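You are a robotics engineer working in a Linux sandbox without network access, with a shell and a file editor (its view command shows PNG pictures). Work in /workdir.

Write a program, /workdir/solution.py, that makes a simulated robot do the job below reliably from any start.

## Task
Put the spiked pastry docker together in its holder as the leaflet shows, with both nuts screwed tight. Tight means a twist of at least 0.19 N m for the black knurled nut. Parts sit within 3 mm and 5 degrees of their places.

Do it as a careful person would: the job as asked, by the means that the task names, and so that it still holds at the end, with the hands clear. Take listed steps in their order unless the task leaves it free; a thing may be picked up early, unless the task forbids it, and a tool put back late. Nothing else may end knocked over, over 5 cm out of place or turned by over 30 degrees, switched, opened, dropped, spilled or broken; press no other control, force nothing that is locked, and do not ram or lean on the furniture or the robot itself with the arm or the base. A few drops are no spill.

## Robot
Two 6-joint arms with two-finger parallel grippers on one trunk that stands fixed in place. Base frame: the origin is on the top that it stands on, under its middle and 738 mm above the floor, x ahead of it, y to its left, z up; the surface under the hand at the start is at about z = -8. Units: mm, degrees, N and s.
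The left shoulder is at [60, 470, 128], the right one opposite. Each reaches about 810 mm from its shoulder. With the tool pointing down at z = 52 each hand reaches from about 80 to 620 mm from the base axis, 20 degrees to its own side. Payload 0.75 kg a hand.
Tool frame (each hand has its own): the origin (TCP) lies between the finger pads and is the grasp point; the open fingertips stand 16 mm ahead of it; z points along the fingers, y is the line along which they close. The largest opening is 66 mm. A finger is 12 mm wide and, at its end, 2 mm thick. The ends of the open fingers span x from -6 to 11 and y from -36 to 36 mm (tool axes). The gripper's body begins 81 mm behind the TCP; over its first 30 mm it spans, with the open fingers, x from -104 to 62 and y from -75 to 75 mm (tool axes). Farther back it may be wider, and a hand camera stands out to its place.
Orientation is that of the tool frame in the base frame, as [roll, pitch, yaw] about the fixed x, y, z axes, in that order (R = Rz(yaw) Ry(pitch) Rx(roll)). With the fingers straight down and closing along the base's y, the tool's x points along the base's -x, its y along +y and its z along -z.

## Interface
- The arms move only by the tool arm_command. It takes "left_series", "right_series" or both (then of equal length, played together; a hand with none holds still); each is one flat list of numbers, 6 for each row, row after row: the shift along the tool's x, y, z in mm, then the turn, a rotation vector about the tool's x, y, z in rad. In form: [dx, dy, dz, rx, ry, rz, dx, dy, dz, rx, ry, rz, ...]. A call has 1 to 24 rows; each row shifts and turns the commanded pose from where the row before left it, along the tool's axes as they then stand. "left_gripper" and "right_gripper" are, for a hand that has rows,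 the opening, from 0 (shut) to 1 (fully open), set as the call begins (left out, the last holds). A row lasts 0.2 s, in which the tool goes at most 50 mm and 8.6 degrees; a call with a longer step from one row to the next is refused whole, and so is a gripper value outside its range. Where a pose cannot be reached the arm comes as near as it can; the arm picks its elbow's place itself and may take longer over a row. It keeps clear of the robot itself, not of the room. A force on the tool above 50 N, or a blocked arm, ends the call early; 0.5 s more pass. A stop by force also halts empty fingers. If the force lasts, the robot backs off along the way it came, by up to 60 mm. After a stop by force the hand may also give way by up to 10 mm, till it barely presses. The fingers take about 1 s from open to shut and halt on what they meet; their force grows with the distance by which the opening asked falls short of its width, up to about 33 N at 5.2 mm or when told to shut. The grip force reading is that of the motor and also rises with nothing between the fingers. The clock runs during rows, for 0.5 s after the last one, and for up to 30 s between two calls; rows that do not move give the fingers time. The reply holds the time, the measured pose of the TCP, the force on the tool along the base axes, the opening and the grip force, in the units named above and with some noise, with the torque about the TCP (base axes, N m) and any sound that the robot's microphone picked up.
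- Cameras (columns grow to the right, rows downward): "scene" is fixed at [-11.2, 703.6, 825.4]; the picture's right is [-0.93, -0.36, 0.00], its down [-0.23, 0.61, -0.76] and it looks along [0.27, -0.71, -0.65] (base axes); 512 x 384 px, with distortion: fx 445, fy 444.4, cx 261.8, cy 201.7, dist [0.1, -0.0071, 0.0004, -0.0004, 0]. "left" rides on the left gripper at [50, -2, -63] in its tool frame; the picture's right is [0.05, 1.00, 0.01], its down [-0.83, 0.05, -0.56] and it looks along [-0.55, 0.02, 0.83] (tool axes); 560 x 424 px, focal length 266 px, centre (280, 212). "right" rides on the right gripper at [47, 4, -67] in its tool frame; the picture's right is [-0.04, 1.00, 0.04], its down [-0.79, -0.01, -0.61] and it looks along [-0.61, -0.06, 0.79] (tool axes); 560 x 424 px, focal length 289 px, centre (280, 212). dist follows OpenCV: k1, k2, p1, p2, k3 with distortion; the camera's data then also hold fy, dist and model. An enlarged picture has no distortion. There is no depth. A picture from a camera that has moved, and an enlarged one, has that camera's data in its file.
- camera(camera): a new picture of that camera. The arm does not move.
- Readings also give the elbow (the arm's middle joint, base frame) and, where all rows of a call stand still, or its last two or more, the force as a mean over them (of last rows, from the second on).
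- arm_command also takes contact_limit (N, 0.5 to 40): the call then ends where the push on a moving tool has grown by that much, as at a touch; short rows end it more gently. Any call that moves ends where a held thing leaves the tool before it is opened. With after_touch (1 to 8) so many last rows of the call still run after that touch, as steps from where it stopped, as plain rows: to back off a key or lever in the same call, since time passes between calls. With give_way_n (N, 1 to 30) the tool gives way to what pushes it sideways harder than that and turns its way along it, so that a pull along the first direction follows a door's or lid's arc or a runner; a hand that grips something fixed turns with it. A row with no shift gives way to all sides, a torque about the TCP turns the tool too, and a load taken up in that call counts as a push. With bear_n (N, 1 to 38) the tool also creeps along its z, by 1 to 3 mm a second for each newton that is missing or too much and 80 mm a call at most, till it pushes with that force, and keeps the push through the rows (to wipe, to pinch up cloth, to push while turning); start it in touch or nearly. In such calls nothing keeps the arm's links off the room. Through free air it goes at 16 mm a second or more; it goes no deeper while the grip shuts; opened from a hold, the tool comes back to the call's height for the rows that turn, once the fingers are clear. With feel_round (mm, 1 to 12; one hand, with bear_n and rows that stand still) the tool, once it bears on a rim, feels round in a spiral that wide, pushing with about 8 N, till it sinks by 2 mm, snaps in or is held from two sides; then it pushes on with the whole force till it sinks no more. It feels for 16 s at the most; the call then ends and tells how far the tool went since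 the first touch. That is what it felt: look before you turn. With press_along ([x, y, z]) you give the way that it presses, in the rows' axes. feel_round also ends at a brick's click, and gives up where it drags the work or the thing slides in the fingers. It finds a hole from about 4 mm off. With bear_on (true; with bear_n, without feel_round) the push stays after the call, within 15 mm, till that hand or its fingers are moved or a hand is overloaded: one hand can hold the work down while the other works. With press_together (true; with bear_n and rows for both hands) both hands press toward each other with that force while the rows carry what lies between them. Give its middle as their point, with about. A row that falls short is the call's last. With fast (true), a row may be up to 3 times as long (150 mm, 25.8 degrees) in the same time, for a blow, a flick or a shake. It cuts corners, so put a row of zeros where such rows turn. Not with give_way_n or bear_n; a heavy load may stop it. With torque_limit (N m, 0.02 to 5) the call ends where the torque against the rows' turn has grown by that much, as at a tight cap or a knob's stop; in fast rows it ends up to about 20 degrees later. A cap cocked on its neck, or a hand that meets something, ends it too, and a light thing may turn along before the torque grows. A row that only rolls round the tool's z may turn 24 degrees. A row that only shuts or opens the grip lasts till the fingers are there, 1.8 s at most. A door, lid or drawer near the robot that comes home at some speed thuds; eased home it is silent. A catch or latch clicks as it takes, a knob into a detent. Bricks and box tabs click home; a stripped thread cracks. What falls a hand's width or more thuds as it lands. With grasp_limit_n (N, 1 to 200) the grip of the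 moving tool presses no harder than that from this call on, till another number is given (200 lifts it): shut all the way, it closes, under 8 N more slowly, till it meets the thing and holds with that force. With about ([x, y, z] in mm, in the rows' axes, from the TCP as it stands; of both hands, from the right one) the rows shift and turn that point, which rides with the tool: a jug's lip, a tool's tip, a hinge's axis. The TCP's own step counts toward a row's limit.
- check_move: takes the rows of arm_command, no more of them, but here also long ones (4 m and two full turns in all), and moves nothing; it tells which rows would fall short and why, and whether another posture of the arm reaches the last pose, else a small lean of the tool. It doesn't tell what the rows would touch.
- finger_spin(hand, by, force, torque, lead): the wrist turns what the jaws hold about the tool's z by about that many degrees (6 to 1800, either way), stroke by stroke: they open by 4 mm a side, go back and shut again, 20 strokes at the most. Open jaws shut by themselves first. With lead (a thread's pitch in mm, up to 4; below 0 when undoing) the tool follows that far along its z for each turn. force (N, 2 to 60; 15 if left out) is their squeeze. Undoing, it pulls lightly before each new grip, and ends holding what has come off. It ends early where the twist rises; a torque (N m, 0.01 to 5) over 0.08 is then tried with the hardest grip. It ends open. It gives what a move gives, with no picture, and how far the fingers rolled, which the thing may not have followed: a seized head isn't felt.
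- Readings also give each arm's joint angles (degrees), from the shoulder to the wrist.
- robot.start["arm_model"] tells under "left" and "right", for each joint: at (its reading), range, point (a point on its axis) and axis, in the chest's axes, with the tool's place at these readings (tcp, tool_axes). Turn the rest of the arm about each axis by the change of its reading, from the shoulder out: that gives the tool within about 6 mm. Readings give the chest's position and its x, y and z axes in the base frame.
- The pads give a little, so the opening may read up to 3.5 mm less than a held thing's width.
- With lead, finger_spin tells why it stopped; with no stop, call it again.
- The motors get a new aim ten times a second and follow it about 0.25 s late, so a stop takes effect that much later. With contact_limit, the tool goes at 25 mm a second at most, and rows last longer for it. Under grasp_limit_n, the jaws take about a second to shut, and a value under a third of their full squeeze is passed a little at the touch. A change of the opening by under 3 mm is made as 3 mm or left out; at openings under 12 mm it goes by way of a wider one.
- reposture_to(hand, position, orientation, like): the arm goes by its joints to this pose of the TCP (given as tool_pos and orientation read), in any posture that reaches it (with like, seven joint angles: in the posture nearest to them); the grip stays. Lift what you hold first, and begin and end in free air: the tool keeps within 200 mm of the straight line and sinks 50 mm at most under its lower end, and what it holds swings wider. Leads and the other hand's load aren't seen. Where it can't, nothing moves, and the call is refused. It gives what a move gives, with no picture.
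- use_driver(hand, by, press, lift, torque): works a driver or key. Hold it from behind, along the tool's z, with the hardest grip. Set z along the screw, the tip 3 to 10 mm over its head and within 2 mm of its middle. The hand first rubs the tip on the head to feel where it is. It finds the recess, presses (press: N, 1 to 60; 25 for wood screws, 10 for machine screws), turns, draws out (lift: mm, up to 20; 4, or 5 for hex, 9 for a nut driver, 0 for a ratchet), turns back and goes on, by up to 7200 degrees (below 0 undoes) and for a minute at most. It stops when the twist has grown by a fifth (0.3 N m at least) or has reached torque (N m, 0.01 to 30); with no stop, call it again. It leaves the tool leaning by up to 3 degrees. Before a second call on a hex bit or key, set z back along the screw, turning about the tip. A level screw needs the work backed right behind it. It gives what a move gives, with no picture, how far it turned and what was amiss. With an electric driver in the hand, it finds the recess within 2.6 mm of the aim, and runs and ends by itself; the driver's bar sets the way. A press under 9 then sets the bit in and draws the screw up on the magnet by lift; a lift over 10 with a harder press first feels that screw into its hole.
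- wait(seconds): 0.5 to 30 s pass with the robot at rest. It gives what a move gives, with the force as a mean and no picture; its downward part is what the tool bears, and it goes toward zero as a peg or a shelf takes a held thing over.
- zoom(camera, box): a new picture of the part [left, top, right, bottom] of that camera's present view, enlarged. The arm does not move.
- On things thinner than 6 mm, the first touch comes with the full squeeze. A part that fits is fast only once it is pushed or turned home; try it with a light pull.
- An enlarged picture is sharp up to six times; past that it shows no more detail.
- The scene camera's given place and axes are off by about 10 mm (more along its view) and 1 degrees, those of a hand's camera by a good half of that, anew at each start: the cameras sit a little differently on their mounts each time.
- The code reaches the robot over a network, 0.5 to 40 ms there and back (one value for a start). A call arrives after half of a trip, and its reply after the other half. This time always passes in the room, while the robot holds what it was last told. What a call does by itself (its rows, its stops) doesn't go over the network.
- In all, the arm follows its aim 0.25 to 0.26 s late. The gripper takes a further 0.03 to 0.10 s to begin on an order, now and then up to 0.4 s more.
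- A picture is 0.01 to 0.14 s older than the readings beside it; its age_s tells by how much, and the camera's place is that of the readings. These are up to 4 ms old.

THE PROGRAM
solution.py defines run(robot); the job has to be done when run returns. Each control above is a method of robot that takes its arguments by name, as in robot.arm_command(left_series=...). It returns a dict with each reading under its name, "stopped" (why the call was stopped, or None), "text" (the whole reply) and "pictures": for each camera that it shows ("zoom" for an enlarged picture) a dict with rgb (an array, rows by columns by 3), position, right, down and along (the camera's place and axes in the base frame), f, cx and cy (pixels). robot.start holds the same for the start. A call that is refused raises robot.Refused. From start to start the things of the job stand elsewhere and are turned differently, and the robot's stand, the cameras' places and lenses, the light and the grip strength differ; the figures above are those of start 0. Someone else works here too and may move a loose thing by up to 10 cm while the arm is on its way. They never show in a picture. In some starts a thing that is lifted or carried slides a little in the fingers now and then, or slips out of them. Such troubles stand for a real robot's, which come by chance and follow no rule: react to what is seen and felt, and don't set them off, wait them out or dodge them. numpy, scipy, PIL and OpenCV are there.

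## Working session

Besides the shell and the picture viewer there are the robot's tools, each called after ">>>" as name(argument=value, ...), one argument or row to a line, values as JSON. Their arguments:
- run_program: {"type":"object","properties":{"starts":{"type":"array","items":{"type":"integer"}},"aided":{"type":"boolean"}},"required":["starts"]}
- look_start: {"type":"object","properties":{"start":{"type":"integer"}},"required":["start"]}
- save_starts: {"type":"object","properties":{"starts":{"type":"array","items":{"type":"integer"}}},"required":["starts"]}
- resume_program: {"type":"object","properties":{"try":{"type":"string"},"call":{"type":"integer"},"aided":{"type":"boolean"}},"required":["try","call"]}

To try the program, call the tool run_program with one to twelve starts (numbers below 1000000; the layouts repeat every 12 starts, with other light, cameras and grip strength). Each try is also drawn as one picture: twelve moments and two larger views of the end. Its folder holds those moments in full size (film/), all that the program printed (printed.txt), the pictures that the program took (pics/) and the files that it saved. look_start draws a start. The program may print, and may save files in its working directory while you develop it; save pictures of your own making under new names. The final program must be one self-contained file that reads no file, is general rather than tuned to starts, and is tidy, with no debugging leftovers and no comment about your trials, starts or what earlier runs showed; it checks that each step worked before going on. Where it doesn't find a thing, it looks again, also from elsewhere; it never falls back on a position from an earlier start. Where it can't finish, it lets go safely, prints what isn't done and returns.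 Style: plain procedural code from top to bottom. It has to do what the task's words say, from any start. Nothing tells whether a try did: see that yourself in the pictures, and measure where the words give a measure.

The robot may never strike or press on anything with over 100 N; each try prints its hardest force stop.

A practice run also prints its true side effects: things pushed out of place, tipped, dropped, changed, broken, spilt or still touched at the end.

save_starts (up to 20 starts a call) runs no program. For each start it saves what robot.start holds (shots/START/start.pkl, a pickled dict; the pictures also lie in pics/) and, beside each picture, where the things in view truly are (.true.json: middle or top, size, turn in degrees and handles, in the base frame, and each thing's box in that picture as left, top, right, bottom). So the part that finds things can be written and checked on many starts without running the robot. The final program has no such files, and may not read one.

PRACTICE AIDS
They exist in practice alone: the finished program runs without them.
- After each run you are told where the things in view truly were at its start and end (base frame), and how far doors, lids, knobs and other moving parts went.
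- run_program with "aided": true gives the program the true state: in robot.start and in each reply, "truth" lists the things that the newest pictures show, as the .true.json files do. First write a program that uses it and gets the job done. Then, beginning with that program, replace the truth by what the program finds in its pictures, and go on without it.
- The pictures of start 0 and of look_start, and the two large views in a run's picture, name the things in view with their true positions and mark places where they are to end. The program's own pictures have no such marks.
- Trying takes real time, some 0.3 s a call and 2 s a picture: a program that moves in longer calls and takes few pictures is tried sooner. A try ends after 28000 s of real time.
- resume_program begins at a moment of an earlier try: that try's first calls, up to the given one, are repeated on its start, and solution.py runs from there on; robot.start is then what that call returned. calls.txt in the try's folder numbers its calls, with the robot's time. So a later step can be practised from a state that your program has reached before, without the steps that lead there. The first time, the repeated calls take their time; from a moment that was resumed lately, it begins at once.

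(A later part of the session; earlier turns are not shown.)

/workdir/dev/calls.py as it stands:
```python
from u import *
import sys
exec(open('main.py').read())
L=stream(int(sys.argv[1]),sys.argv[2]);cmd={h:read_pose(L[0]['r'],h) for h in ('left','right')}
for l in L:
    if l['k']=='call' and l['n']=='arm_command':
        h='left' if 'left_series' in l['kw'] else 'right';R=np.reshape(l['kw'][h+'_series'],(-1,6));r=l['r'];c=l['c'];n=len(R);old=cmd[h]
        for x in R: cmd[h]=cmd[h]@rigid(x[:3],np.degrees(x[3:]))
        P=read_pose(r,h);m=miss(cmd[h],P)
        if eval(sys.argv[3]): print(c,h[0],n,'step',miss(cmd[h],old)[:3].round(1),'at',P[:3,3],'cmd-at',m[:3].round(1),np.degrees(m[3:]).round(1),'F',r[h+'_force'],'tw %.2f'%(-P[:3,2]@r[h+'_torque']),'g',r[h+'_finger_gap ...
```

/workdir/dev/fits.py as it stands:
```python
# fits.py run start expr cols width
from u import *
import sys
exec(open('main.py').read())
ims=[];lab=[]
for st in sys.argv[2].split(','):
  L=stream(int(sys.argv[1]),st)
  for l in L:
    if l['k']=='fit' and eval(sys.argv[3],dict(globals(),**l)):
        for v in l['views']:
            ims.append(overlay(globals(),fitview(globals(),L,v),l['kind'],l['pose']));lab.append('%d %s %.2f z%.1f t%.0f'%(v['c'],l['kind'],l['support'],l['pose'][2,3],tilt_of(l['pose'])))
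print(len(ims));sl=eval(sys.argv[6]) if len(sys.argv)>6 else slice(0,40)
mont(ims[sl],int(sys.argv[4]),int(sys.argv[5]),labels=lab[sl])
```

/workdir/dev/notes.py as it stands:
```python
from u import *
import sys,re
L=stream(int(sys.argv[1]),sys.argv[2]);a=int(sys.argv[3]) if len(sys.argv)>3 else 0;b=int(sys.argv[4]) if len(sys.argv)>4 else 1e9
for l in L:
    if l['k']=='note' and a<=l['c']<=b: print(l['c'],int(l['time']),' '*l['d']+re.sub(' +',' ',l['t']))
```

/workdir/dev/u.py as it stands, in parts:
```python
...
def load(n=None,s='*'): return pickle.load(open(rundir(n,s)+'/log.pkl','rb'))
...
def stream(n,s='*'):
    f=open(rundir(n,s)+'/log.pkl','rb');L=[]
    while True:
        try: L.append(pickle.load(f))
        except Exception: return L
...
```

View /workdir/dev/a.png

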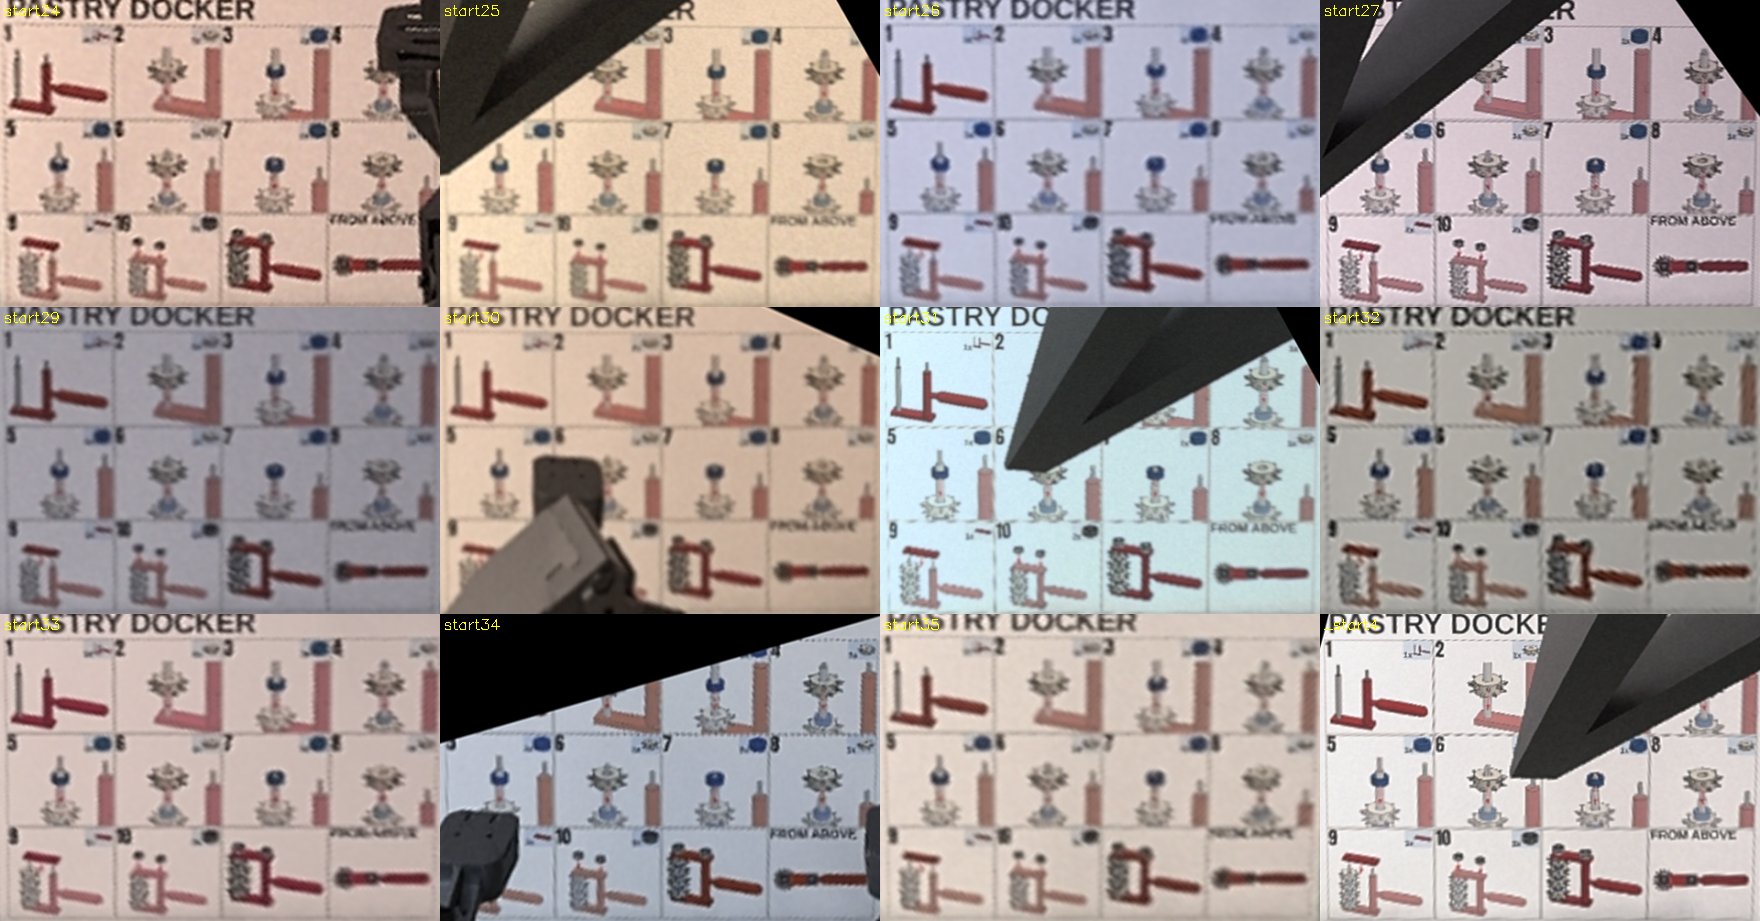

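```bash
cd /workdir/dev && python sum.py 21
```

```text
===== 4 | scale 0.97 frame <303.9 -30.1 0.0 y-84 t0.0 s0.971> 95  10 | scale 0.97 frame <308.6 -28.0 -0.1 y-87 t0.5 s0.971> 106 10
 195 mount wheel 0 34: pick r 195.5 -245.4 16.0 thread L L insp <307.4 -27.4 33.3 t0.5
 256 mount spacer 0 44: pick r 165.1 -175.5 10.0 thread L L insp <308.3 -26.6 42.6 t1.2
 308 mount wheel 0 60: pick r 246.7 44.9 16.0 thread L L insp <307.5 -28.7 58.2 t1.3
 366 mount spacer 0 70: pick r 130.1 39.7 10.0 thread L L insp <307.4 -27.7 67.5 t2.1
 437 mount wheel 0 86: pick r 236.3 -48.9 16.0 thread L L insp <308.3 -27.3 83.3 t0.3
 498 mount spacer 0 96: pick r 529.7 -219.2 10.0 thread L L L L?@562 insp <308.3 -28.8 93.0 t2.7
 569 mount wheel 0 112: pick l 377.4 130.8 16.0 thread L L insp <308.4 -27.2 108.8 t0.9
 621 mount side arm 30.0 122: pick r 195.7 -339.6 23.0 thread L lower!655 [ 0.89 1.22 -2.38] L insp <308.6 -57.4 117.7 t0.6
 664 mount nut 0 136: pick r 109.0 84.9 14.0 thread L lower!708 [ 2.26 1.13 -3.89] L L lower!723 [ 0.39 0.83 -3.13] L L lower!730 [ 0.65 -0.41 -12.57] L L L insp <307.3 -27.9 138.6 t0.7
 753 screw 0: s0.10 s0.10 s0.11 s0.11 s0.09 s0.11 s0.11 TIGHT [0.12, 0.13, 0.23, 0.26, 0.29, 0.38, 0.41, 0.44] fr 0.08 insp <308.0 -26.9 131.8 t0.9
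 990 mount nut 60 136: pick r 406.4 -46.5 14.0 thread L L insp <310.7 -86.3 138.9 t1.2
 1030 screw 60: s0.11 s0.10 s0.11 s0.12 s0.11 s0.10 s0.11 TIGHT [0.07, 0.1, 0.23, 0.27, 0.33, 0.35, 0.44, 0.47] fr 0.09 insp <310.6 -85.4 131.7 t1.5  1276 cpu 31.92
===== 6 | scale 0.98 frame <283.1 -68.0 0.0 y-94 t0.0 s0.985> 99  10 | scale 0.98 frame <287.3 -68.8 -0.1 y-96 t0.5 s0.985> 111 10
 192 mount wheel 0 34: pick r 146.1 -159.0 16.0 thread L L insp <286.6 -68.5 32.7 t1.4
 256 mount spacer 0 44: pick r 407.2 -54.5 10.0 thread L L insp <287.3 -68.0 42.8 t1.9
 316 mount wheel 0 60: pick r 213.4 -311.5 16.0 thread L L insp <286.4 -67.6 58.5 t1.6
 379 mount spacer 0 70: pick r 331.3 27.6 10.0 thread L L insp <287.2 -68.3 68.2 t2.1
 449 mount wheel 0 86: pick r 333.8 118.0 16.0 FAIL@462 pick r 207.7 163.7 16.0 thread L L insp <286.8 -67.6 84.2 t1.3
 524 mount spacer 0 96: pick r 131.7 21.9 10.0 thread L L insp <287.4 -67.2 94.1 t2.7
 569 mount wheel 0 112: pick r 334.4 118.2 15.8 thread L L insp <286.1 -67.5 109.7 t1.6
 627 mount side arm 30.0 122: pick r 213.1 -402.2 23.0 thread L L insp <283.5 -96.7 119.6 t0.8
 665 mount nut 0 136: pick r 337.6 -266.9 14.0 thread L L insp <286.1 -68.4 139.3 t1.3
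 701 screw 0: s0.08 s0.09 s0.07 s0.08 s0.08 s0.06 TIGHT [0.14, 0.09, 0.07, 0.2, 0.26, 0.33, 0.4, 0.43] fr 0.06 insp <286.4 -68.6 133.0 t0.3
 891 mount nut 60 136: pick r 374.1 -152.0 14.0 thread L L insp <280.0 -127.6 139.2 t1.1
 929 screw 60: s0.08 s0.07 s0.08 s0.09 s0.07 s0.07 TIGHT [0.07, 0.06, 0.15, 0.27, 0.3, 0.35, 0.42, 0.5] fr 0.05 insp <279.9 -127.3 133.4 t1.1  1119 cpu 30.77
===== 7 | scale 1.04 frame <290.0 25.3 0.0 y-90 t0.0 s1.038> 82  10 | scale 1.04 frame <294.9 25.6 -0.3 y-92 t0.3 s1.038> 102 10
 193 mount wheel 0 34: pick l 257.5 248.7 16.0 thread L L insp <294.7 27.3 35.9 t1.9
 254 mount spacer 0 44: pick l 375.2 187.0 10.0 thread L L insp <295.3 26.4 46.1 t1.7
 315 mount wheel 0 60: pick l 118.3 -73.7 16.0 thread L L insp <294.5 26.9 62.4 t1.2
 381 mount spacer 0 70: pick r 196.9 -235.8 10.0 thread L L insp <294.8 27.7 72.0 t3.5
 447 mount wheel 0 86: pick r 275.4 -416.0 16.0 thread L L travel!503 insp <294.3 26.0 89.8 t0.6
 503 mount spacer 0 96: pick r 145.9 -189.3 10.0 thread L settle!535 [ 1.09 1.88 -1.05] L L lower!573 [ 0.38 1.81 -2.38] L insp <294.1 25.7 99.5 t1.4
 581 mount wheel 0 112: pick l 407.6 49.6 16.0 thread L L insp <294.5 27.0 115.6 t0.9
 642 mount side arm 30.0 122: pick r 201.1 -137.5 23.0 thread L L insp <292.9 -5.6 126.1 t1.1
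 699 mount nut 0 136: pick r 294.3 -254.7 14.0 thread L L insp <294.4 25.9 147.9 t0.3
 741 screw 0: s0.08 s0.09 s0.07 s0.07 s0.09 s0.08 s0.09 TIGHT [0.08, 0.12, 0.07, 0.28, 0.36, 0.37, 0.45, 0.44] fr 0.06 insp <294.8 25.9 141.2 t1.1
 970 mount nut 60 136: pick r 386.7 -65.0 14.0 thread L L insp <292.1 -36.3 147.7 t0.6
 1023 screw 60: s0.11 s0.08 s0.09 s0.11 s0.10 s0.10 s0.08 TIGHT [0.1, 0.06, 0.08, 0.1, 0.32, 0.37, 0.41, 0.45] fr 0.06 insp <291.7 -36.1 140.9 t1.3  1251 cpu 31.57
```

```bash
cd /workdir/dev && python notes.py 21 7 447 581 | cut -c1-170; python - <<'E'
from u import *
L=stream(21,7)
for l in L:
    if l['k']=='call' and 499<=l['c']<=506:
        r=l['r'];print(l['c'],l['n'],{k:(np.round(v,1) if len(np.ravel(v))<8 and not isinstance(v,str) else len(v)) for k,v in l['kw'].items()},r.get('right_tool_pos'),r.get('right_orientation'),r.get('right_joint angles'),r['stopped'],r['text'][:0], {k:v for k,v in r.items() if 'reach' in k})
E
```

```text
447 379   < inspect <294.8 27.7 72.0 y-92 t3.5 s1.038>
447 379  < mount None
447 379  > mount wheel 0 86
447 379   > pick right wheel<275.4 -416.0 16.0 y18 t0.0 s1.038>
448 385    travel right True <277.0 -413.0 69.2 y-72 t1.1 s1.000> [ 14. -16. 141. 1. 52. -95.]
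453 388    lower True [-0.26 -0.57 -0.03] push 1.9
453 388    settle True [-0.26 -0.57 -2.03] push 1.9
458 392    lower True [-0.63 -0.56 -0.55] push 2.9
461 395   < pick True
461 395   > thread right <294.8 26.7 88.9 y-92 t0.0 s1.038>
463 402    travel right True <296.6 28.6 179.9 y-62 t1.4 s1.000> [ 65. 46. 29. -1. 102. -54.]
464 402    load True <2.3 0.1 0.0 y-90 t0.6 s1.038> at <297.6 26.6 179.8 y28 t1.5 s1.038> gap 49.1
466 404    lower True [-0.5 -0.96 6.42] push 1.9
478 413    settle True [-0.63 -0.83 4.31] push 2.6
481 416    lower True [0.77 0.37 0.3 ] push 2.2
495 426    lower True [0.31 0.4 0.48] push 2.0
496 426    load True <2.9 -0.3 -0.4 y-90 t2.4 s1.038> at <295.2 26.0 88.9 y28 t1.8 s1.038> gap 49.1
499 430   < thread True
499 430   > inspect right wheel 0 86
500 433    travel right True <277.6 16.9 178.6 y-152 t1.3 s1.000> [66. 41. 39. -0. 99. 37.]
503 438    travel right False <315.1 15.9 179.5 y-32 t1.9 s1.000> [ 63. 52. 18. -0. 110. -86.]
503 438   < inspect <294.3 26.0 89.8 y-93 t0.6 s1.038>
503 438  < mount None
503 438  > mount spacer 0 96
503 438   > pick right spacer<145.9 -189.3 10.0 y-2 t0.0 s1.038>
504 443    travel right True <146.4 -188.0 69.0 y28 t1.2 s1.000> [ 73. -3. 128. -0. 52. -135.]
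509 446    lower True [1.46 0.14 0.17] push 3.0
510 447    settle True [ 0.75 0.02 -1.62] push 1.4
516 451    lower True [-0.25 0.06 -0.55] push 1.9
519 454   < pick True
519 454   > thread right <294.9 26.7 99.3 y-93 t0.0 s1.038>
520 459    travel right True <289.9 30.2 182.0 y-62 t0.5 s1.000> [ 66. 48. 24. -0. 106. -53.]
521 459    load True <3.7 -0.2 6.0 y30 t1.7 s1.038> at <291.8 27.0 176.0 y-92 t2.0 s1.038> gap 21.6
523 461    lower True [-0.83 0.95 -0.17] push 4.1
535 470    settle False [ 1.09 1.88 -1.05] push -3.5
536 470    load True <3.7 -0.1 6.0 y30 t1.8 s1.038> at <293.7 24.8 155.5 y-93 t0.2 s1.038> gap 21.6
538 472    travel right True <293.6 32.3 169.4 y-62 t1.2 s1.000> [ 65. 46. 31. 1. 100. -53.]
539 472    load True <3.7 -0.3 6.1 y30 t2.1 s1.038> at <295.4 29.3 163.2 y-93 t1.6 s1.038> gap 21.6
541 474    lower True [-1.44 1.4 -0.65] push 2.1
546 477    settle True [ 0.16 0.08 -0.57] push -1.1
558 487    lower True [ 0.61 -0.22 3.72] push 2.5
573 498    lower False [ 0.38 1.81 -2.38] push -3.0
574 498    load True <3.8 -0.3 6.8 y30 t3.2 s1.038> at <294.7 24.8 101.1 y-93 t1.7 s1.038> gap 20.3
577 502   < thread True
577 502   > inspect right spacer 0 96
578 505    travel right True <275.9 16.6 180.2 y-153 t0.8 s1.000> [66. 40. 40. 0. 99. 38.]
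580 509    travel right True <314.2 14.3 189.7 y-33 t0.0 s1.000> [ 62. 47. 25. 0. 106. -86.]
581 509   < inspect <294.1 25.7 99.5 y-92 t1.4 s1.038>
581 509  < mount None
581 509  > mount wheel 0 112
581 509   > pick left wheel<407.6 49.6 16.0 y1 t0.0 s1.038>
499 arm_command {'right_series': 42} [293.2, 32.3, 184.8] [-177.7, 1.5, -61.9] [65.2, 46.6, 0.0, 25.2, -0.2, 105.4, -53.0] None  {}
500 arm_command {'right_gripper': np.float64(1.0), 'right_series': 84} [277.9, 22.8, 170.5] [179.7, 0.8, -151.1] [66.2, 40.7, 0.0, 39.0, -0.2, 99.5, 37.2] None  {}
501 zoom {'camera': 5, 'box': array([ 84,  15, 418, 268])} None None None None  {}
502 arm_command {'right_gripper': np.float64(1.0), 'right_series': 102} [316.0, 22.8, 181.9] [-178.4, 0.1, -31.7] [62.6, 51.4, 0.0, 16.4, -0.1, 110.5, -85.8] None  {}
503 reposture_to {'hand': 5, 'position': array([316. ,  22.8, 181.9]), 'orientation': array([-178.3,    0. ,  -31.7]), 'like': array([ 62.6,  51.4,   0. ,  16.4,  -0.1, 110.5, -85.8])} [315.9, 21.8, 171.3] [-179.8, -0.1, -31.7] [62.6, 51.8, 0.0, 17.8, -0.2, 110.2, -85.8] None  {}
504 arm_command {'right_gripper': np.float64(0.6), 'right_series': 108} [145.9, -182.6, 61.0] [-177.7, -2.3, 28.4] [73.4, -3.4, 0.0, 128.0, 0.0, 52.1, -135.1] None  {}
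505 zoom {'camera': 5, 'box': array([218,  66, 391, 197])} None None None None  {}
506 arm_command {'right_series': 12} [143.3, -184.6, 53.1] [-178.1, -1.7, 28.9] [73.7, -2.4, 0.0, 128.7, 0.1, 51.1, -135.4] None  {}
```

```bash
cd /workdir/dev && for d in ../runs/018_start*; do echo $d; grep -a frame $d/printed.txt | head -2 | cut -c1-200; done; python - <<'E'
from u import *
L=load(18,'24');print(type(L),len(L));print([type(x) for x in L[:3]], L[0].keys() if isinstance(L[0],dict) else '')
E
head -30 w5.py
```

```text
../runs/018_start24
../runs/018_start25
../runs/018_start26
../runs/018_start27
../runs/018_start29
../runs/018_start30
../runs/018_start31
../runs/018_start32
../runs/018_start33
../runs/018_start34
../runs/018_start35
../runs/018_start4
<class 'list'> 182
[<class 'dict'>, <class 'dict'>, <class 'dict'>] dict_keys(['k', 'r'])
from u import *
exec(open('main.py').read())
job,out=pickle.load(open('/tmp/job6.pkl','rb'))
job.scale=.985;n0=len(job.sightings)
H=[l for l in out if l['by'][-3:-1]==['pick','recognise']]
for l in H: keep_sighting(job,l['views'][0],l['kind'],l['pose'],PARTS[l['kind']].lies)
def rep():
    X=sighted_places(job,np.r_[job.arms[0].errors,job.arms[1].errors]);r=np.array([x-np.median(X[np.linalg.norm(X-x,axis=1)<4],0) for x in X])
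    print('res far',np.percentile(np.linalg.norm(r[:n0],axis=1),[50,90,100]),'near',np.linalg.norm(r[n0:],axis=1))
    sc=[]
    for seen,x in zip(job.sightings,X):
        c=Record(pose=camera_pose(seen.arm,seen.q,seen.arm.errors));sc.append(scale_of(at_height(c,c.pose@seen.local,x[2])))
    for k in PARTS: print('  ',k,'far',np.round(np.percentile([s for s,o in zip(sc[:n0],job.sightings) if o.kind==k],[10,50,90]),3).tolist(),'near',np.round([s for s,o in zip(sc[n0:],job.sightings[n0:]) if o.kind==k],3).tolist())
    for a in job.arms: print(a.errors)
rep();calibrate(job,[4,3,2,1.5]);rep()
l=[l for l in out if l['kind']=='frame'][1];V=[place_view(v) for v in l['views']]
F=level_pose(l['pose'][:3,3]*[1,1,0],yaw_of(l['pose']),.985)
for sp in [(3,3,3,0,0,2,1),(1,1,1,0,0,1,1),(1,1,1,1,1,1,0)]:
    P,s=fit(V,'frame',F,sp);print(P[:3,3],yaw_of(P),scale_of(P),tilt_of(P),s)
    if sp[3]==0: F=level_pose(P[:3,3]*[1,1,0],yaw_of(P),.985)
old=outline
def one(name,f,at,sp):
    global outline
    outline=lambda k,eye:f(eye)
    P,s=fit(V,'x',F@rigid(at),sp);Q=np.linalg.inv(F)@P;print(name,Q[:3,3],'yaw %.2f scale %.3f sup %.2f'%(yaw_of(Q),scale_of(Q),s))
one('post rim',lambda e:circle(9,0),(60,0,114),(1,1,2,0,0,0,5))
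one('post flank',lambda e:flanks(9,-44,0,0,e),(60,0,114),(1,1,0,0,0,0,5))
one('post stud',lambda e:stud(0,0,e),(60,0,135),(1,1,2,0,0,0,5))
one('axle stud',lambda e:stud(0,0,e),(0,0,135),(1,1,2,0,0,0,5))
one('post tip',lambda e:circle(2.2,0),(60,0,135),(.5,.5,1,0,0,0,10))
```

```bash
cd /workdir/dev && python - <<'E'
from u import *
for s in range(12):
    T={}
    for f in glob.glob(f'../shots/{s}/pics/*.true.json'):
        for t in json.load(open(f))['things']:
            T[(t['name'],tuple(t['centre']))]=t
    print(s,' | '.join('%s %d,%d'%(n.split()[-1][:3],c[0],c[1]) for (n,c),t in sorted(T.items()) if n in('spiked wheel','blue spacer','black knurled nut','side arm') or 'frame' in n or 'holder' in n or 'docker' in n))
E
ls /tmp/*.pkl
```

```text
0 nut 114,-84 | nut 393,-312 | spa 207,19 | spa 336,-254 | spa 431,96 | arm 147,-348 | whe 99,-237 | whe 225,-403 | whe 283,-336 | whe 364,-16
1 nut 90,-167 | nut 265,24 | spa 184,-455 | spa 229,51 | spa 248,-337 | fra 288,-151 | lea 572,-194 | arm 129,-282 | whe 221,-117 | whe 267,136 | whe 348,161 | whe 519,122
2 nut 180,-131 | nut 187,-30 | spa 145,-304 | spa 190,-201 | spa 314,-565 | fra 295,-264 | lea 531,-310 | arm 267,-505 | whe 182,-392 | whe 312,77 | whe 363,-65 | whe 381,-183
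3 nut 194,-76 | nut 333,-450 | spa 208,-204 | spa 269,38 | spa 377,-166 | fra 328,-176 | lea 587,-228 | arm 187,-292 | whe 242,126 | whe 286,-27 | whe 388,115 | whe 396,-35
4 nut 108,85 | nut 404,-49 | spa 129,39 | spa 163,-175 | spa 527,-222 | fra 310,-112 | lea 566,11 | arm 192,-339 | whe 193,-245 | whe 235,-49 | whe 245,44 | whe 377,129
5 nut 165,-290 | nut 368,-575 | spa 241,-185 | spa 325,42 | spa 444,-265 | fra 333,-223 | arm 238,-453 | whe 105,-25 | whe 317,191 | whe 392,-388 | whe 447,-46
6 nut 343,-263 | nut 378,-147 | spa 134,24 | spa 334,31 | spa 410,-50 | fra 282,-149 | arm 220,-399 | whe 151,-157 | whe 209,166 | whe 220,-309 | whe 335,122
7 nut 298,-256 | nut 391,-66 | spa 150,-191 | spa 201,-237 | spa 379,186 | fra 294,-64 | lea 563,-116 | arm 205,-139 | whe 122,-75 | whe 261,249 | whe 281,-417 | whe 412,50
8 nut 161,-200 | nut 189,-279 | spa 230,-372 | spa 391,-326 | spa 433,-356 | fra 321,-314 | arm 338,-565 | whe 256,-54 | whe 349,-152 | whe 374,17 | whe 389,-443
9 nut 192,-188 | nut 269,-65 | spa 93,-218 | spa 291,-162 | spa 437,-192 | fra 347,-203 | arm 241,-418 | whe 295,-537 | whe 421,11 | whe 434,-121 | whe 476,173
10 nut 158,-189 | nut 215,-253 | spa 95,12 | spa 140,-92 | spa 183,-24 | fra 359,-154 | arm 483,-385 | whe 235,85 | whe 269,-127 | whe 340,50 | whe 434,-114
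11 nut 175,-6 | nut 382,-212 | spa 85,-271 | spa 165,-328 | spa 177,147 | fra 305,-188 | arm 341,-399 | whe 164,-186 | whe 217,-306 | whe 239,-132 | whe 311,97
/tmp/cal24.pkl
/tmp/cal30.pkl
/tmp/cal32.pkl
/tmp/cal33.pkl
/tmp/cal34.pkl
/tmp/cal4.pkl
/tmp/fr6.pkl
/tmp/job6.pkl
/tmp/views24.pkl
/tmp/views30.pkl
/tmp/views32.pkl
/tmp/views33.pkl
/tmp/views34.pkl
/tmp/views4.pkl
```

```bash
cd /workdir/dev && python - <<'E'
from u import *
from collections import Counter
C=Counter()
for s in range(20):
    T={}
    for f in glob.glob(f'../shots/{s}/pics/*.true.json'):
        for t in json.load(open(f))['things']:
            T[(t['name'],tuple(t['centre']))]=t
    for (n,c),t in T.items(): C[(n,t.get('tilt'))]+=1
print(sorted(C.items(),key=str))
E
python calls.py 21 4 "700<=c<=750" | cut -c1-170
```

```text
[(('black knurled nut', 0), 40), (('blue spacer', 0), 60), (('brass thumb nut', 0), 13), (('catch cup', 0), 4), (('chestnut paste roll', 0), 11), (('clear barrel', 0), 11), (('docker frame', 0), 17), (('docker leaflet', 0), 8), (('guide bush', 0), 4), (('paste board', 0), 9), (('perforated die', 0), 2), (('piston', 0), 7), (('press base', 0), 4), (('press leaflet', 0), 4), (('red seal ring', None), 10), (('round knob', 0), 6), (('short rest', 0), 7), (('side arm', 0), 20), (('spiked wheel', 0), 80)]
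700 r 1 step [ 0.1  0.1 -2. ] at [308.5 -34.5 145.1] cmd-at [-2.3  0.4  6.2] [ 0.9 -0.2 -0.7] F [3.3, 4.8, 1.2] tw 0.06 g 24.1 
701 r 1 step [ 0.1  0.1 -2. ] at [309.  -33.7 145.1] cmd-at [-2.7 -0.3  4.2] [ 0.7 -0.  -0.4] F [5.1, 7.6, 1.4] tw 0.12 g 24.1 
702 r 1 step [-0.3 -0.5 -2. ] at [308.8 -34.1 143.3] cmd-at [-2.8 -0.4  4. ] [ 0.6  0.1 -0.2] F [4.3, 7.7, 1.8] tw 0.07 g 24.1 
703 r 1 step [-0.2 -0.2 -2. ] at [308.4 -34.9 141.7] cmd-at [-2.6  0.2  3.6] [ 0.8 -0.  -0. ] F [0.7, 3.0, -0.1] tw -0.07 g 24.1 
704 r 1 step [ 0.1  0.4 -2. ] at [309.  -34.3 140.1] cmd-at [-3.  -0.1  3.2] [0.8 0.1 0.1] F [4.8, 7.8, 3.2] tw -0.06 g 24.1 
705 r 1 step [-0.3 -0.1 -2. ] at [309.  -34.3 140.1] cmd-at [-3.3 -0.1  1.2] [0.5 0.3 0.2] F [4.4, 7.5, 6.6] tw -0.07 g 24.1 
706 r 1 step [-0.3 -0.1 -2. ] at [308.9 -34.3 140.1] cmd-at [-3.5 -0.2 -0.8] [ 0.3  0.6 -0.1] F [3.0, 3.8, 3.9] tw -0.04 g 24.1 
707 r 1 step [-0.2 -0.1 -2. ] at [308.9 -34.3 140. ] cmd-at [-3.8 -0.3 -2.7] [-0.   0.8 -0.2] F [4.2, 7.6, 7.4] tw -0.04 g 24.1 
708 r 1 step [0.8 0.2 6. ] at [306.3 -35.5 140.4] cmd-at [-0.3  1.1  2.9] [ 0.6  0.1 -0.4] F [-2.8, -4.5, -2.4] tw -0.02 g 24.1 
710 r 2 step [-0.   0.1 27.1] at [306.  -35.7 166.7] cmd-at [-0.   1.4  3.7] [ 0.6 -0.  -0.1] F [-4.6, -6.9, -3.0] tw -0.02 g 24.1 
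711 r 3 step [ 2.6 -0.4 -2. ] at [307.8 -36.7 169.7] cmd-at [ 0.7  1.9 -1.3] [ 0.4  0.  -0.2] F [-4.5, -7.9, -2.0] tw -0.07 g 24.1 
713 r 2 step [ 0.3  1.3 -8.1] at [309.9 -32.9 165. ] cmd-at [-1.1 -0.6 -4.7] [-0.1  0.4 -0.4] F [1.3, 0.7, 3.1] tw 0.04 g 24.1 
714 r 2 step [-1.2 -1.5 -7.9] at [309.1 -34.6 151.5] cmd-at [-1.5 -0.4  0.9] [ 0.2  0.4 -0.7] F [2.2, 5.8, 2.4] tw 0.07 g 24.1 
715 r 1 step [-0.5 -0.1 -3.6] at [308.6 -34.7 149.4] cmd-at [-1.5 -0.4 -0.7] [ 0.1  0.4 -0.9] F [2.4, 3.4, 2.7] tw 0.11 g 24.1 
716 r 1 step [-0.2 -0.1 -2.2] at [308.5 -34.3 149.3] cmd-at [-1.5 -0.9 -2.7] [ 0.   0.4 -0.8] F [1.5, 2.9, 2.2] tw 0.09 g 24.1 
717 r 1 step [-0.1 -0.3 -2.1] at [308.1 -34.6 146.4] cmd-at [-1.2 -0.9 -1.9] [-0.1  0.4 -0.9] F [2.4, 3.0, 3.6] tw 0.09 g 24.1 
718 r 1 step [ 0.2 -0.2 -2. ] at [308.1 -35.  143.2] cmd-at [-1.1 -0.7 -0.7] [ 0.   0.3 -0.9] F [1.6, 3.4, 2.3] tw 0.05 g 24.1 
719 r 1 step [ 0.2  0.1 -2. ] at [308.2 -35.  141.4] cmd-at [-1.  -0.6 -0.9] [ 0.1  0.2 -0.9] F [2.2, 3.8, 2.4] tw 0.02 g 24.1 
720 r 1 step [ 0.1  0.1 -2. ] at [308.2 -34.9 140.2] cmd-at [-0.9 -0.5 -1.7] [ 0.1  0.2 -1. ] F [3.1, 4.5, 4.1] tw 0.05 g 24.1 
721 r 1 step [ 0.1  0.1 -2. ] at [308.2 -34.8 140.2] cmd-at [-0.7 -0.5 -3.8] [ 0.1  0.1 -1. ] F [-1.9, -2.4, 2.3] tw 0.07 g 24.1 
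722 r 1 step [ 0.1 -0.  -2. ] at [308.7 -34.1 140.3] cmd-at [-1.1 -1.2 -5.9] [-0.1  0.3 -0.9] F [0.7, 2.2, 7.5] tw 0.09 g 24.1 
723 r 1 step [-0.4 -0.2  6. ] at [308.  -35.6 140.3] cmd-at [-0.8  0.   0.2] [ 0.4  0.3 -0.7] F [-0.9, -2.7, -0.8] tw 0.12 g 24.1 
725 r 2 step [-0.   0.1 27.9] at [307.4 -36.7 167.7] cmd-at [-0.2  1.2  0.6] [ 0.6  0.3 -0.4] F [-5.9, -9.0, -2.5] tw -0.00 g 24.1 
726 r 3 step [1.4 0.8 0.1] at [308.1 -35.5 169.8] cmd-at [ 0.5  0.8 -1.4] [0.2 0.2 0.1] F [-5.7, -9.9, -3.6] tw -0.09 g 24.1 
728 r 2 step [ 2.1  0.7 -6.3] at [309.8 -33.9 162.7] cmd-at [ 0.9 -0.  -0.6] [ 0.3  0.3 -0.4] F [-5.9, -9.6, -3.2] tw -0.11 g 24.1 
729 r 2 step [ 0.5 -0.5 -8. ] at [311.2 -32.2 159.2] cmd-at [ 0.  -2.2 -5.1] [-0.2  0.4 -0.8] F [0.8, 1.4, 2.5] tw 0.09 g 24.1 
730 r 1 step [-0.5  0.5  8. ] at [310.  -34.  160.1] cmd-at [0.7 0.1 2. ] [ 0.4  0.3 -0.4] F [-5.5, -8.5, -3.9] tw -0.06 g 24.1 
732 r 2 step [ 0.1 -0.  25. ] at [310.2 -33.6 187.8] cmd-at [ 0.6 -0.3 -0.7] [ 0.2  0.4 -0.4] F [-6.3, -10.1, -4.0] tw -0.07 g 24.1 
733 r 3 step [ -2.   -0.6 -19. ] at [313.1 -35.2 160.3] cmd-at [-4.3  0.6  7.9] [ 0.9 -0.3 -0.6] F [8.6, 12.0, 2.3] tw 0.06 g 24.1 
735 r 2 step [-4.8  0.1 -6.5] at [309.  -34.5 153.9] cmd-at [-5.   0.1  7.7] [ 0.9  0.  -0.4] F [6.4, 11.7, 2.2] tw 0.10 g 24.1 
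736 r 1 step [-1.2 -0.1 -5.3] at [307.5 -34.7 151.5] cmd-at [-4.7  0.2  4.8] [ 0.8  0.  -0.4] F [1.7, 3.5, 0.1] tw 0.07 g 24.1 
737 r 1 step [-0.1  0.1 -3.7] at [307.2 -35.  147.1] cmd-at [-4.6  0.5  5.5] [ 0.8 -0.  -0.4] F [5.5, 8.5, 2.4] tw 0.04 g 24.1 
738 r 1 step [ 0.1  0.3 -0. ] at [307.3 -34.9 147. ] cmd-at [-4.6  0.7  5.6] [ 0.9 -0.  -0.4] F [6.2, 8.4, 2.6] tw 0.07 g 24.1 
739 r 1 step [ 0.   0.2 -2. ] at [307.2 -34.  146.6] cmd-at [-4.5 -0.   4. ] [ 0.8  0.  -0.4] F [3.6, 7.5, 2.0] tw 0.10 g 24.1 
740 r 1 step [ 0.1 -0.4 -2. ] at [307.1 -34.4 143.9] cmd-at [-4.3 -0.   4.7] [ 0.7  0.  -0.3] F [4.9, 7.6, 2.1] tw 0.07 g 24.1 
741 r 1 step [ 0.1 -0.1 -2. ] at [307.2 -34.  143.1] cmd-at [-4.3 -0.6  3.5] [ 0.7 -0.  -0.3] F [5.3, 7.1, 2.5] tw 0.05 g 24.1 
742 r 1 step [ 0.1 -0.4 -2. ] at [307.  -34.8 140. ] cmd-at [-4.  -0.2  4.6] [ 0.7 -0.1 -0.4] F [7.2, 9.6, 3.9] tw 0.05 g 24.1 
743 r 1 step [ 0.2  0.1 -2. ] at [307.1 -34.7 139.9] cmd-at [-3.8 -0.1  2.7] [ 0.3  0.1 -0.5] F [5.2, 8.6, 5.2] tw 0.07 g 24.1 
744 r 1 step [ 0.1  0.  -2. ] at [307.2 -34.  139.4] cmd-at [-3.8 -0.8  1.2] [ 0.1  0.1 -0.5] F [4.2, 7.4, 1.9] tw 0.06 g 24.1 
745 r 1 step [ 0.1 -0.4 -2. ] at [306.6 -33.8 136.6] cmd-at [-3.1 -1.4  2.1] [-0.   0.1 -0.7] F [4.0, 7.7, 1.9] tw 0.05 g 24.1 
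747 r 1 step [0. 0. 0.] at [307.  -34.8 136.3] cmd-at [-3.5 -0.4  2.4] [ 0.3  0.4 -0.7] F [3.2, 5.0, -0.1] tw 0.03 g 40.0 
748 r 1 step [0. 0. 0.] at [307.  -34.8 136.3] cmd-at [-3.5 -0.4  2.4] [ 0.3  0.4 -0.7] F [3.0, 4.1, 0.6] tw 0.09 g 40.0 
749 r 3 step [-0.   0.1 36.4] at [305.7 -36.8 169.1] cmd-at [-2.2  1.6  6. ] [ 0.8  0.1 -0.4] F [-2.3, -5.2, -4.1] tw 0.04 g 40.0 
750 r 12 step [-15.5 -13.5  -1.1] at [289.9 -47.6 167.8] cmd-at [-1.9 -1.1  6.2] [ 1.  -0.3 -0.8] F [5.5, 9.4, 2.7] tw 0.09 g 65.9 
```

```bash
cd /workdir/dev && python notes.py 21 4 680 753 | cut -c1-170; python fits.py 21 4 "kind=='nut' and by[-2]=='check_load' and spread[3]>0" 4 420
```

```text
680 596    lower True [-0.63 -0.33 -0.03] push 4.7
683 600   < pick True
683 600   > thread right <307.8 -28.1 132.0 y-87 t0.0 s0.971>
684 603    travel right True <307.9 -23.2 164.1 y-71 t1.1 s1.000> [ 60. 33. 54. 1. 95. -47.]
685 603    load True <0.7 -0.2 5.1 y-0 t3.6 s0.971> at <308.3 -23.9 159.0 y-71 t2.6 s0.971> gap 24.1
689 607    lower True [-0.22 0.11 2.95] push 1.5
699 614    settle True [0.1 0.13 1.45] push -0.3
708 621    lower False [ 2.26 1.13 -3.89] push -2.4
709 621    load True <0.4 -0.5 5.8 y-0 t3.7 s0.971> at <305.7 -28.8 141.8 y-72 t0.3 s0.971> gap 24.1
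711 623    travel right True <306.5 -29.5 176.9 y-72 t4.0 s1.000> [ 61. 33. 53. -2. 98. -46.]
712 623    load True <0.4 -0.4 5.7 y-0 t3.6 s0.971> at <307.2 -30.1 171.2 y-72 t0.5 s0.971> gap 24.1
717 627    lower True [ 0.27 -0.19 0.74] push 3.6
717 627    settle True [ 0.27 -0.19 0.74] push 3.6
723 631    lower False [ 0.39 0.83 -3.13] push -0.8
724 631    load True <0.4 -0.4 5.8 y-0 t3.8 s0.971> at <307.3 -29.0 141.7 y-72 t0.3 s0.971> gap 24.1
726 634    travel right True <306.8 -28.4 177.0 y-72 t4.1 s1.000> [ 61. 34. 52. -2. 99. -45.]
727 634    load True <0.3 0.2 5.7 y-0 t3.9 s0.971> at <306.9 -29.1 171.3 y-72 t3.3 s0.971> gap 24.1
730 636    lower False [ 0.65 -0.41 -12.57] push -3.9
731 636    load True <0.5 -0.2 5.5 y-0 t3.8 s0.971> at <308.9 -27.7 161.4 y-71 t2.3 s0.971> gap 24.1
733 638    travel right True <311.8 -28.0 167.3 y-72 t4.6 s1.000> [ 60. 35. 51. -2. 99. -47.]
734 638    load True <0.5 -0.2 5.6 y-0 t3.2 s0.971> at <312.3 -28.8 161.8 y-71 t1.5 s0.971> gap 24.1
737 641    lower True [0.09 0.37 0.03] push 2.4
738 641    settle True [0.01 0.28 0.13] push 2.6
745 646    lower True [ 0.75 -0.82 0.44] push 1.9
745 646    lower True [ 0.75 -0.82 -0.56] push 1.9
746 646    load True <0.5 -0.4 5.6 y-0 t3.6 s0.971> at <305.9 -27.2 138.2 y-72 t0.7 s0.971> gap 24.1
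749 649   < thread True
749 649   > inspect right nut 0 136
750 652    travel right True <288.8 -40.7 174.9 y-146 t1.0 s1.000> [61. 27. 63. 1. 93. 29.]
752 656    travel right True <328.5 -39.3 182.7 y-27 t0.5 s1.000> [ 57. 32. 53. 1. 97. -95.]
753 656   < inspect <307.3 -27.9 138.6 y-86 t0.7 s0.971>
753 656  < mount None
753 656  > screw 0
10
```

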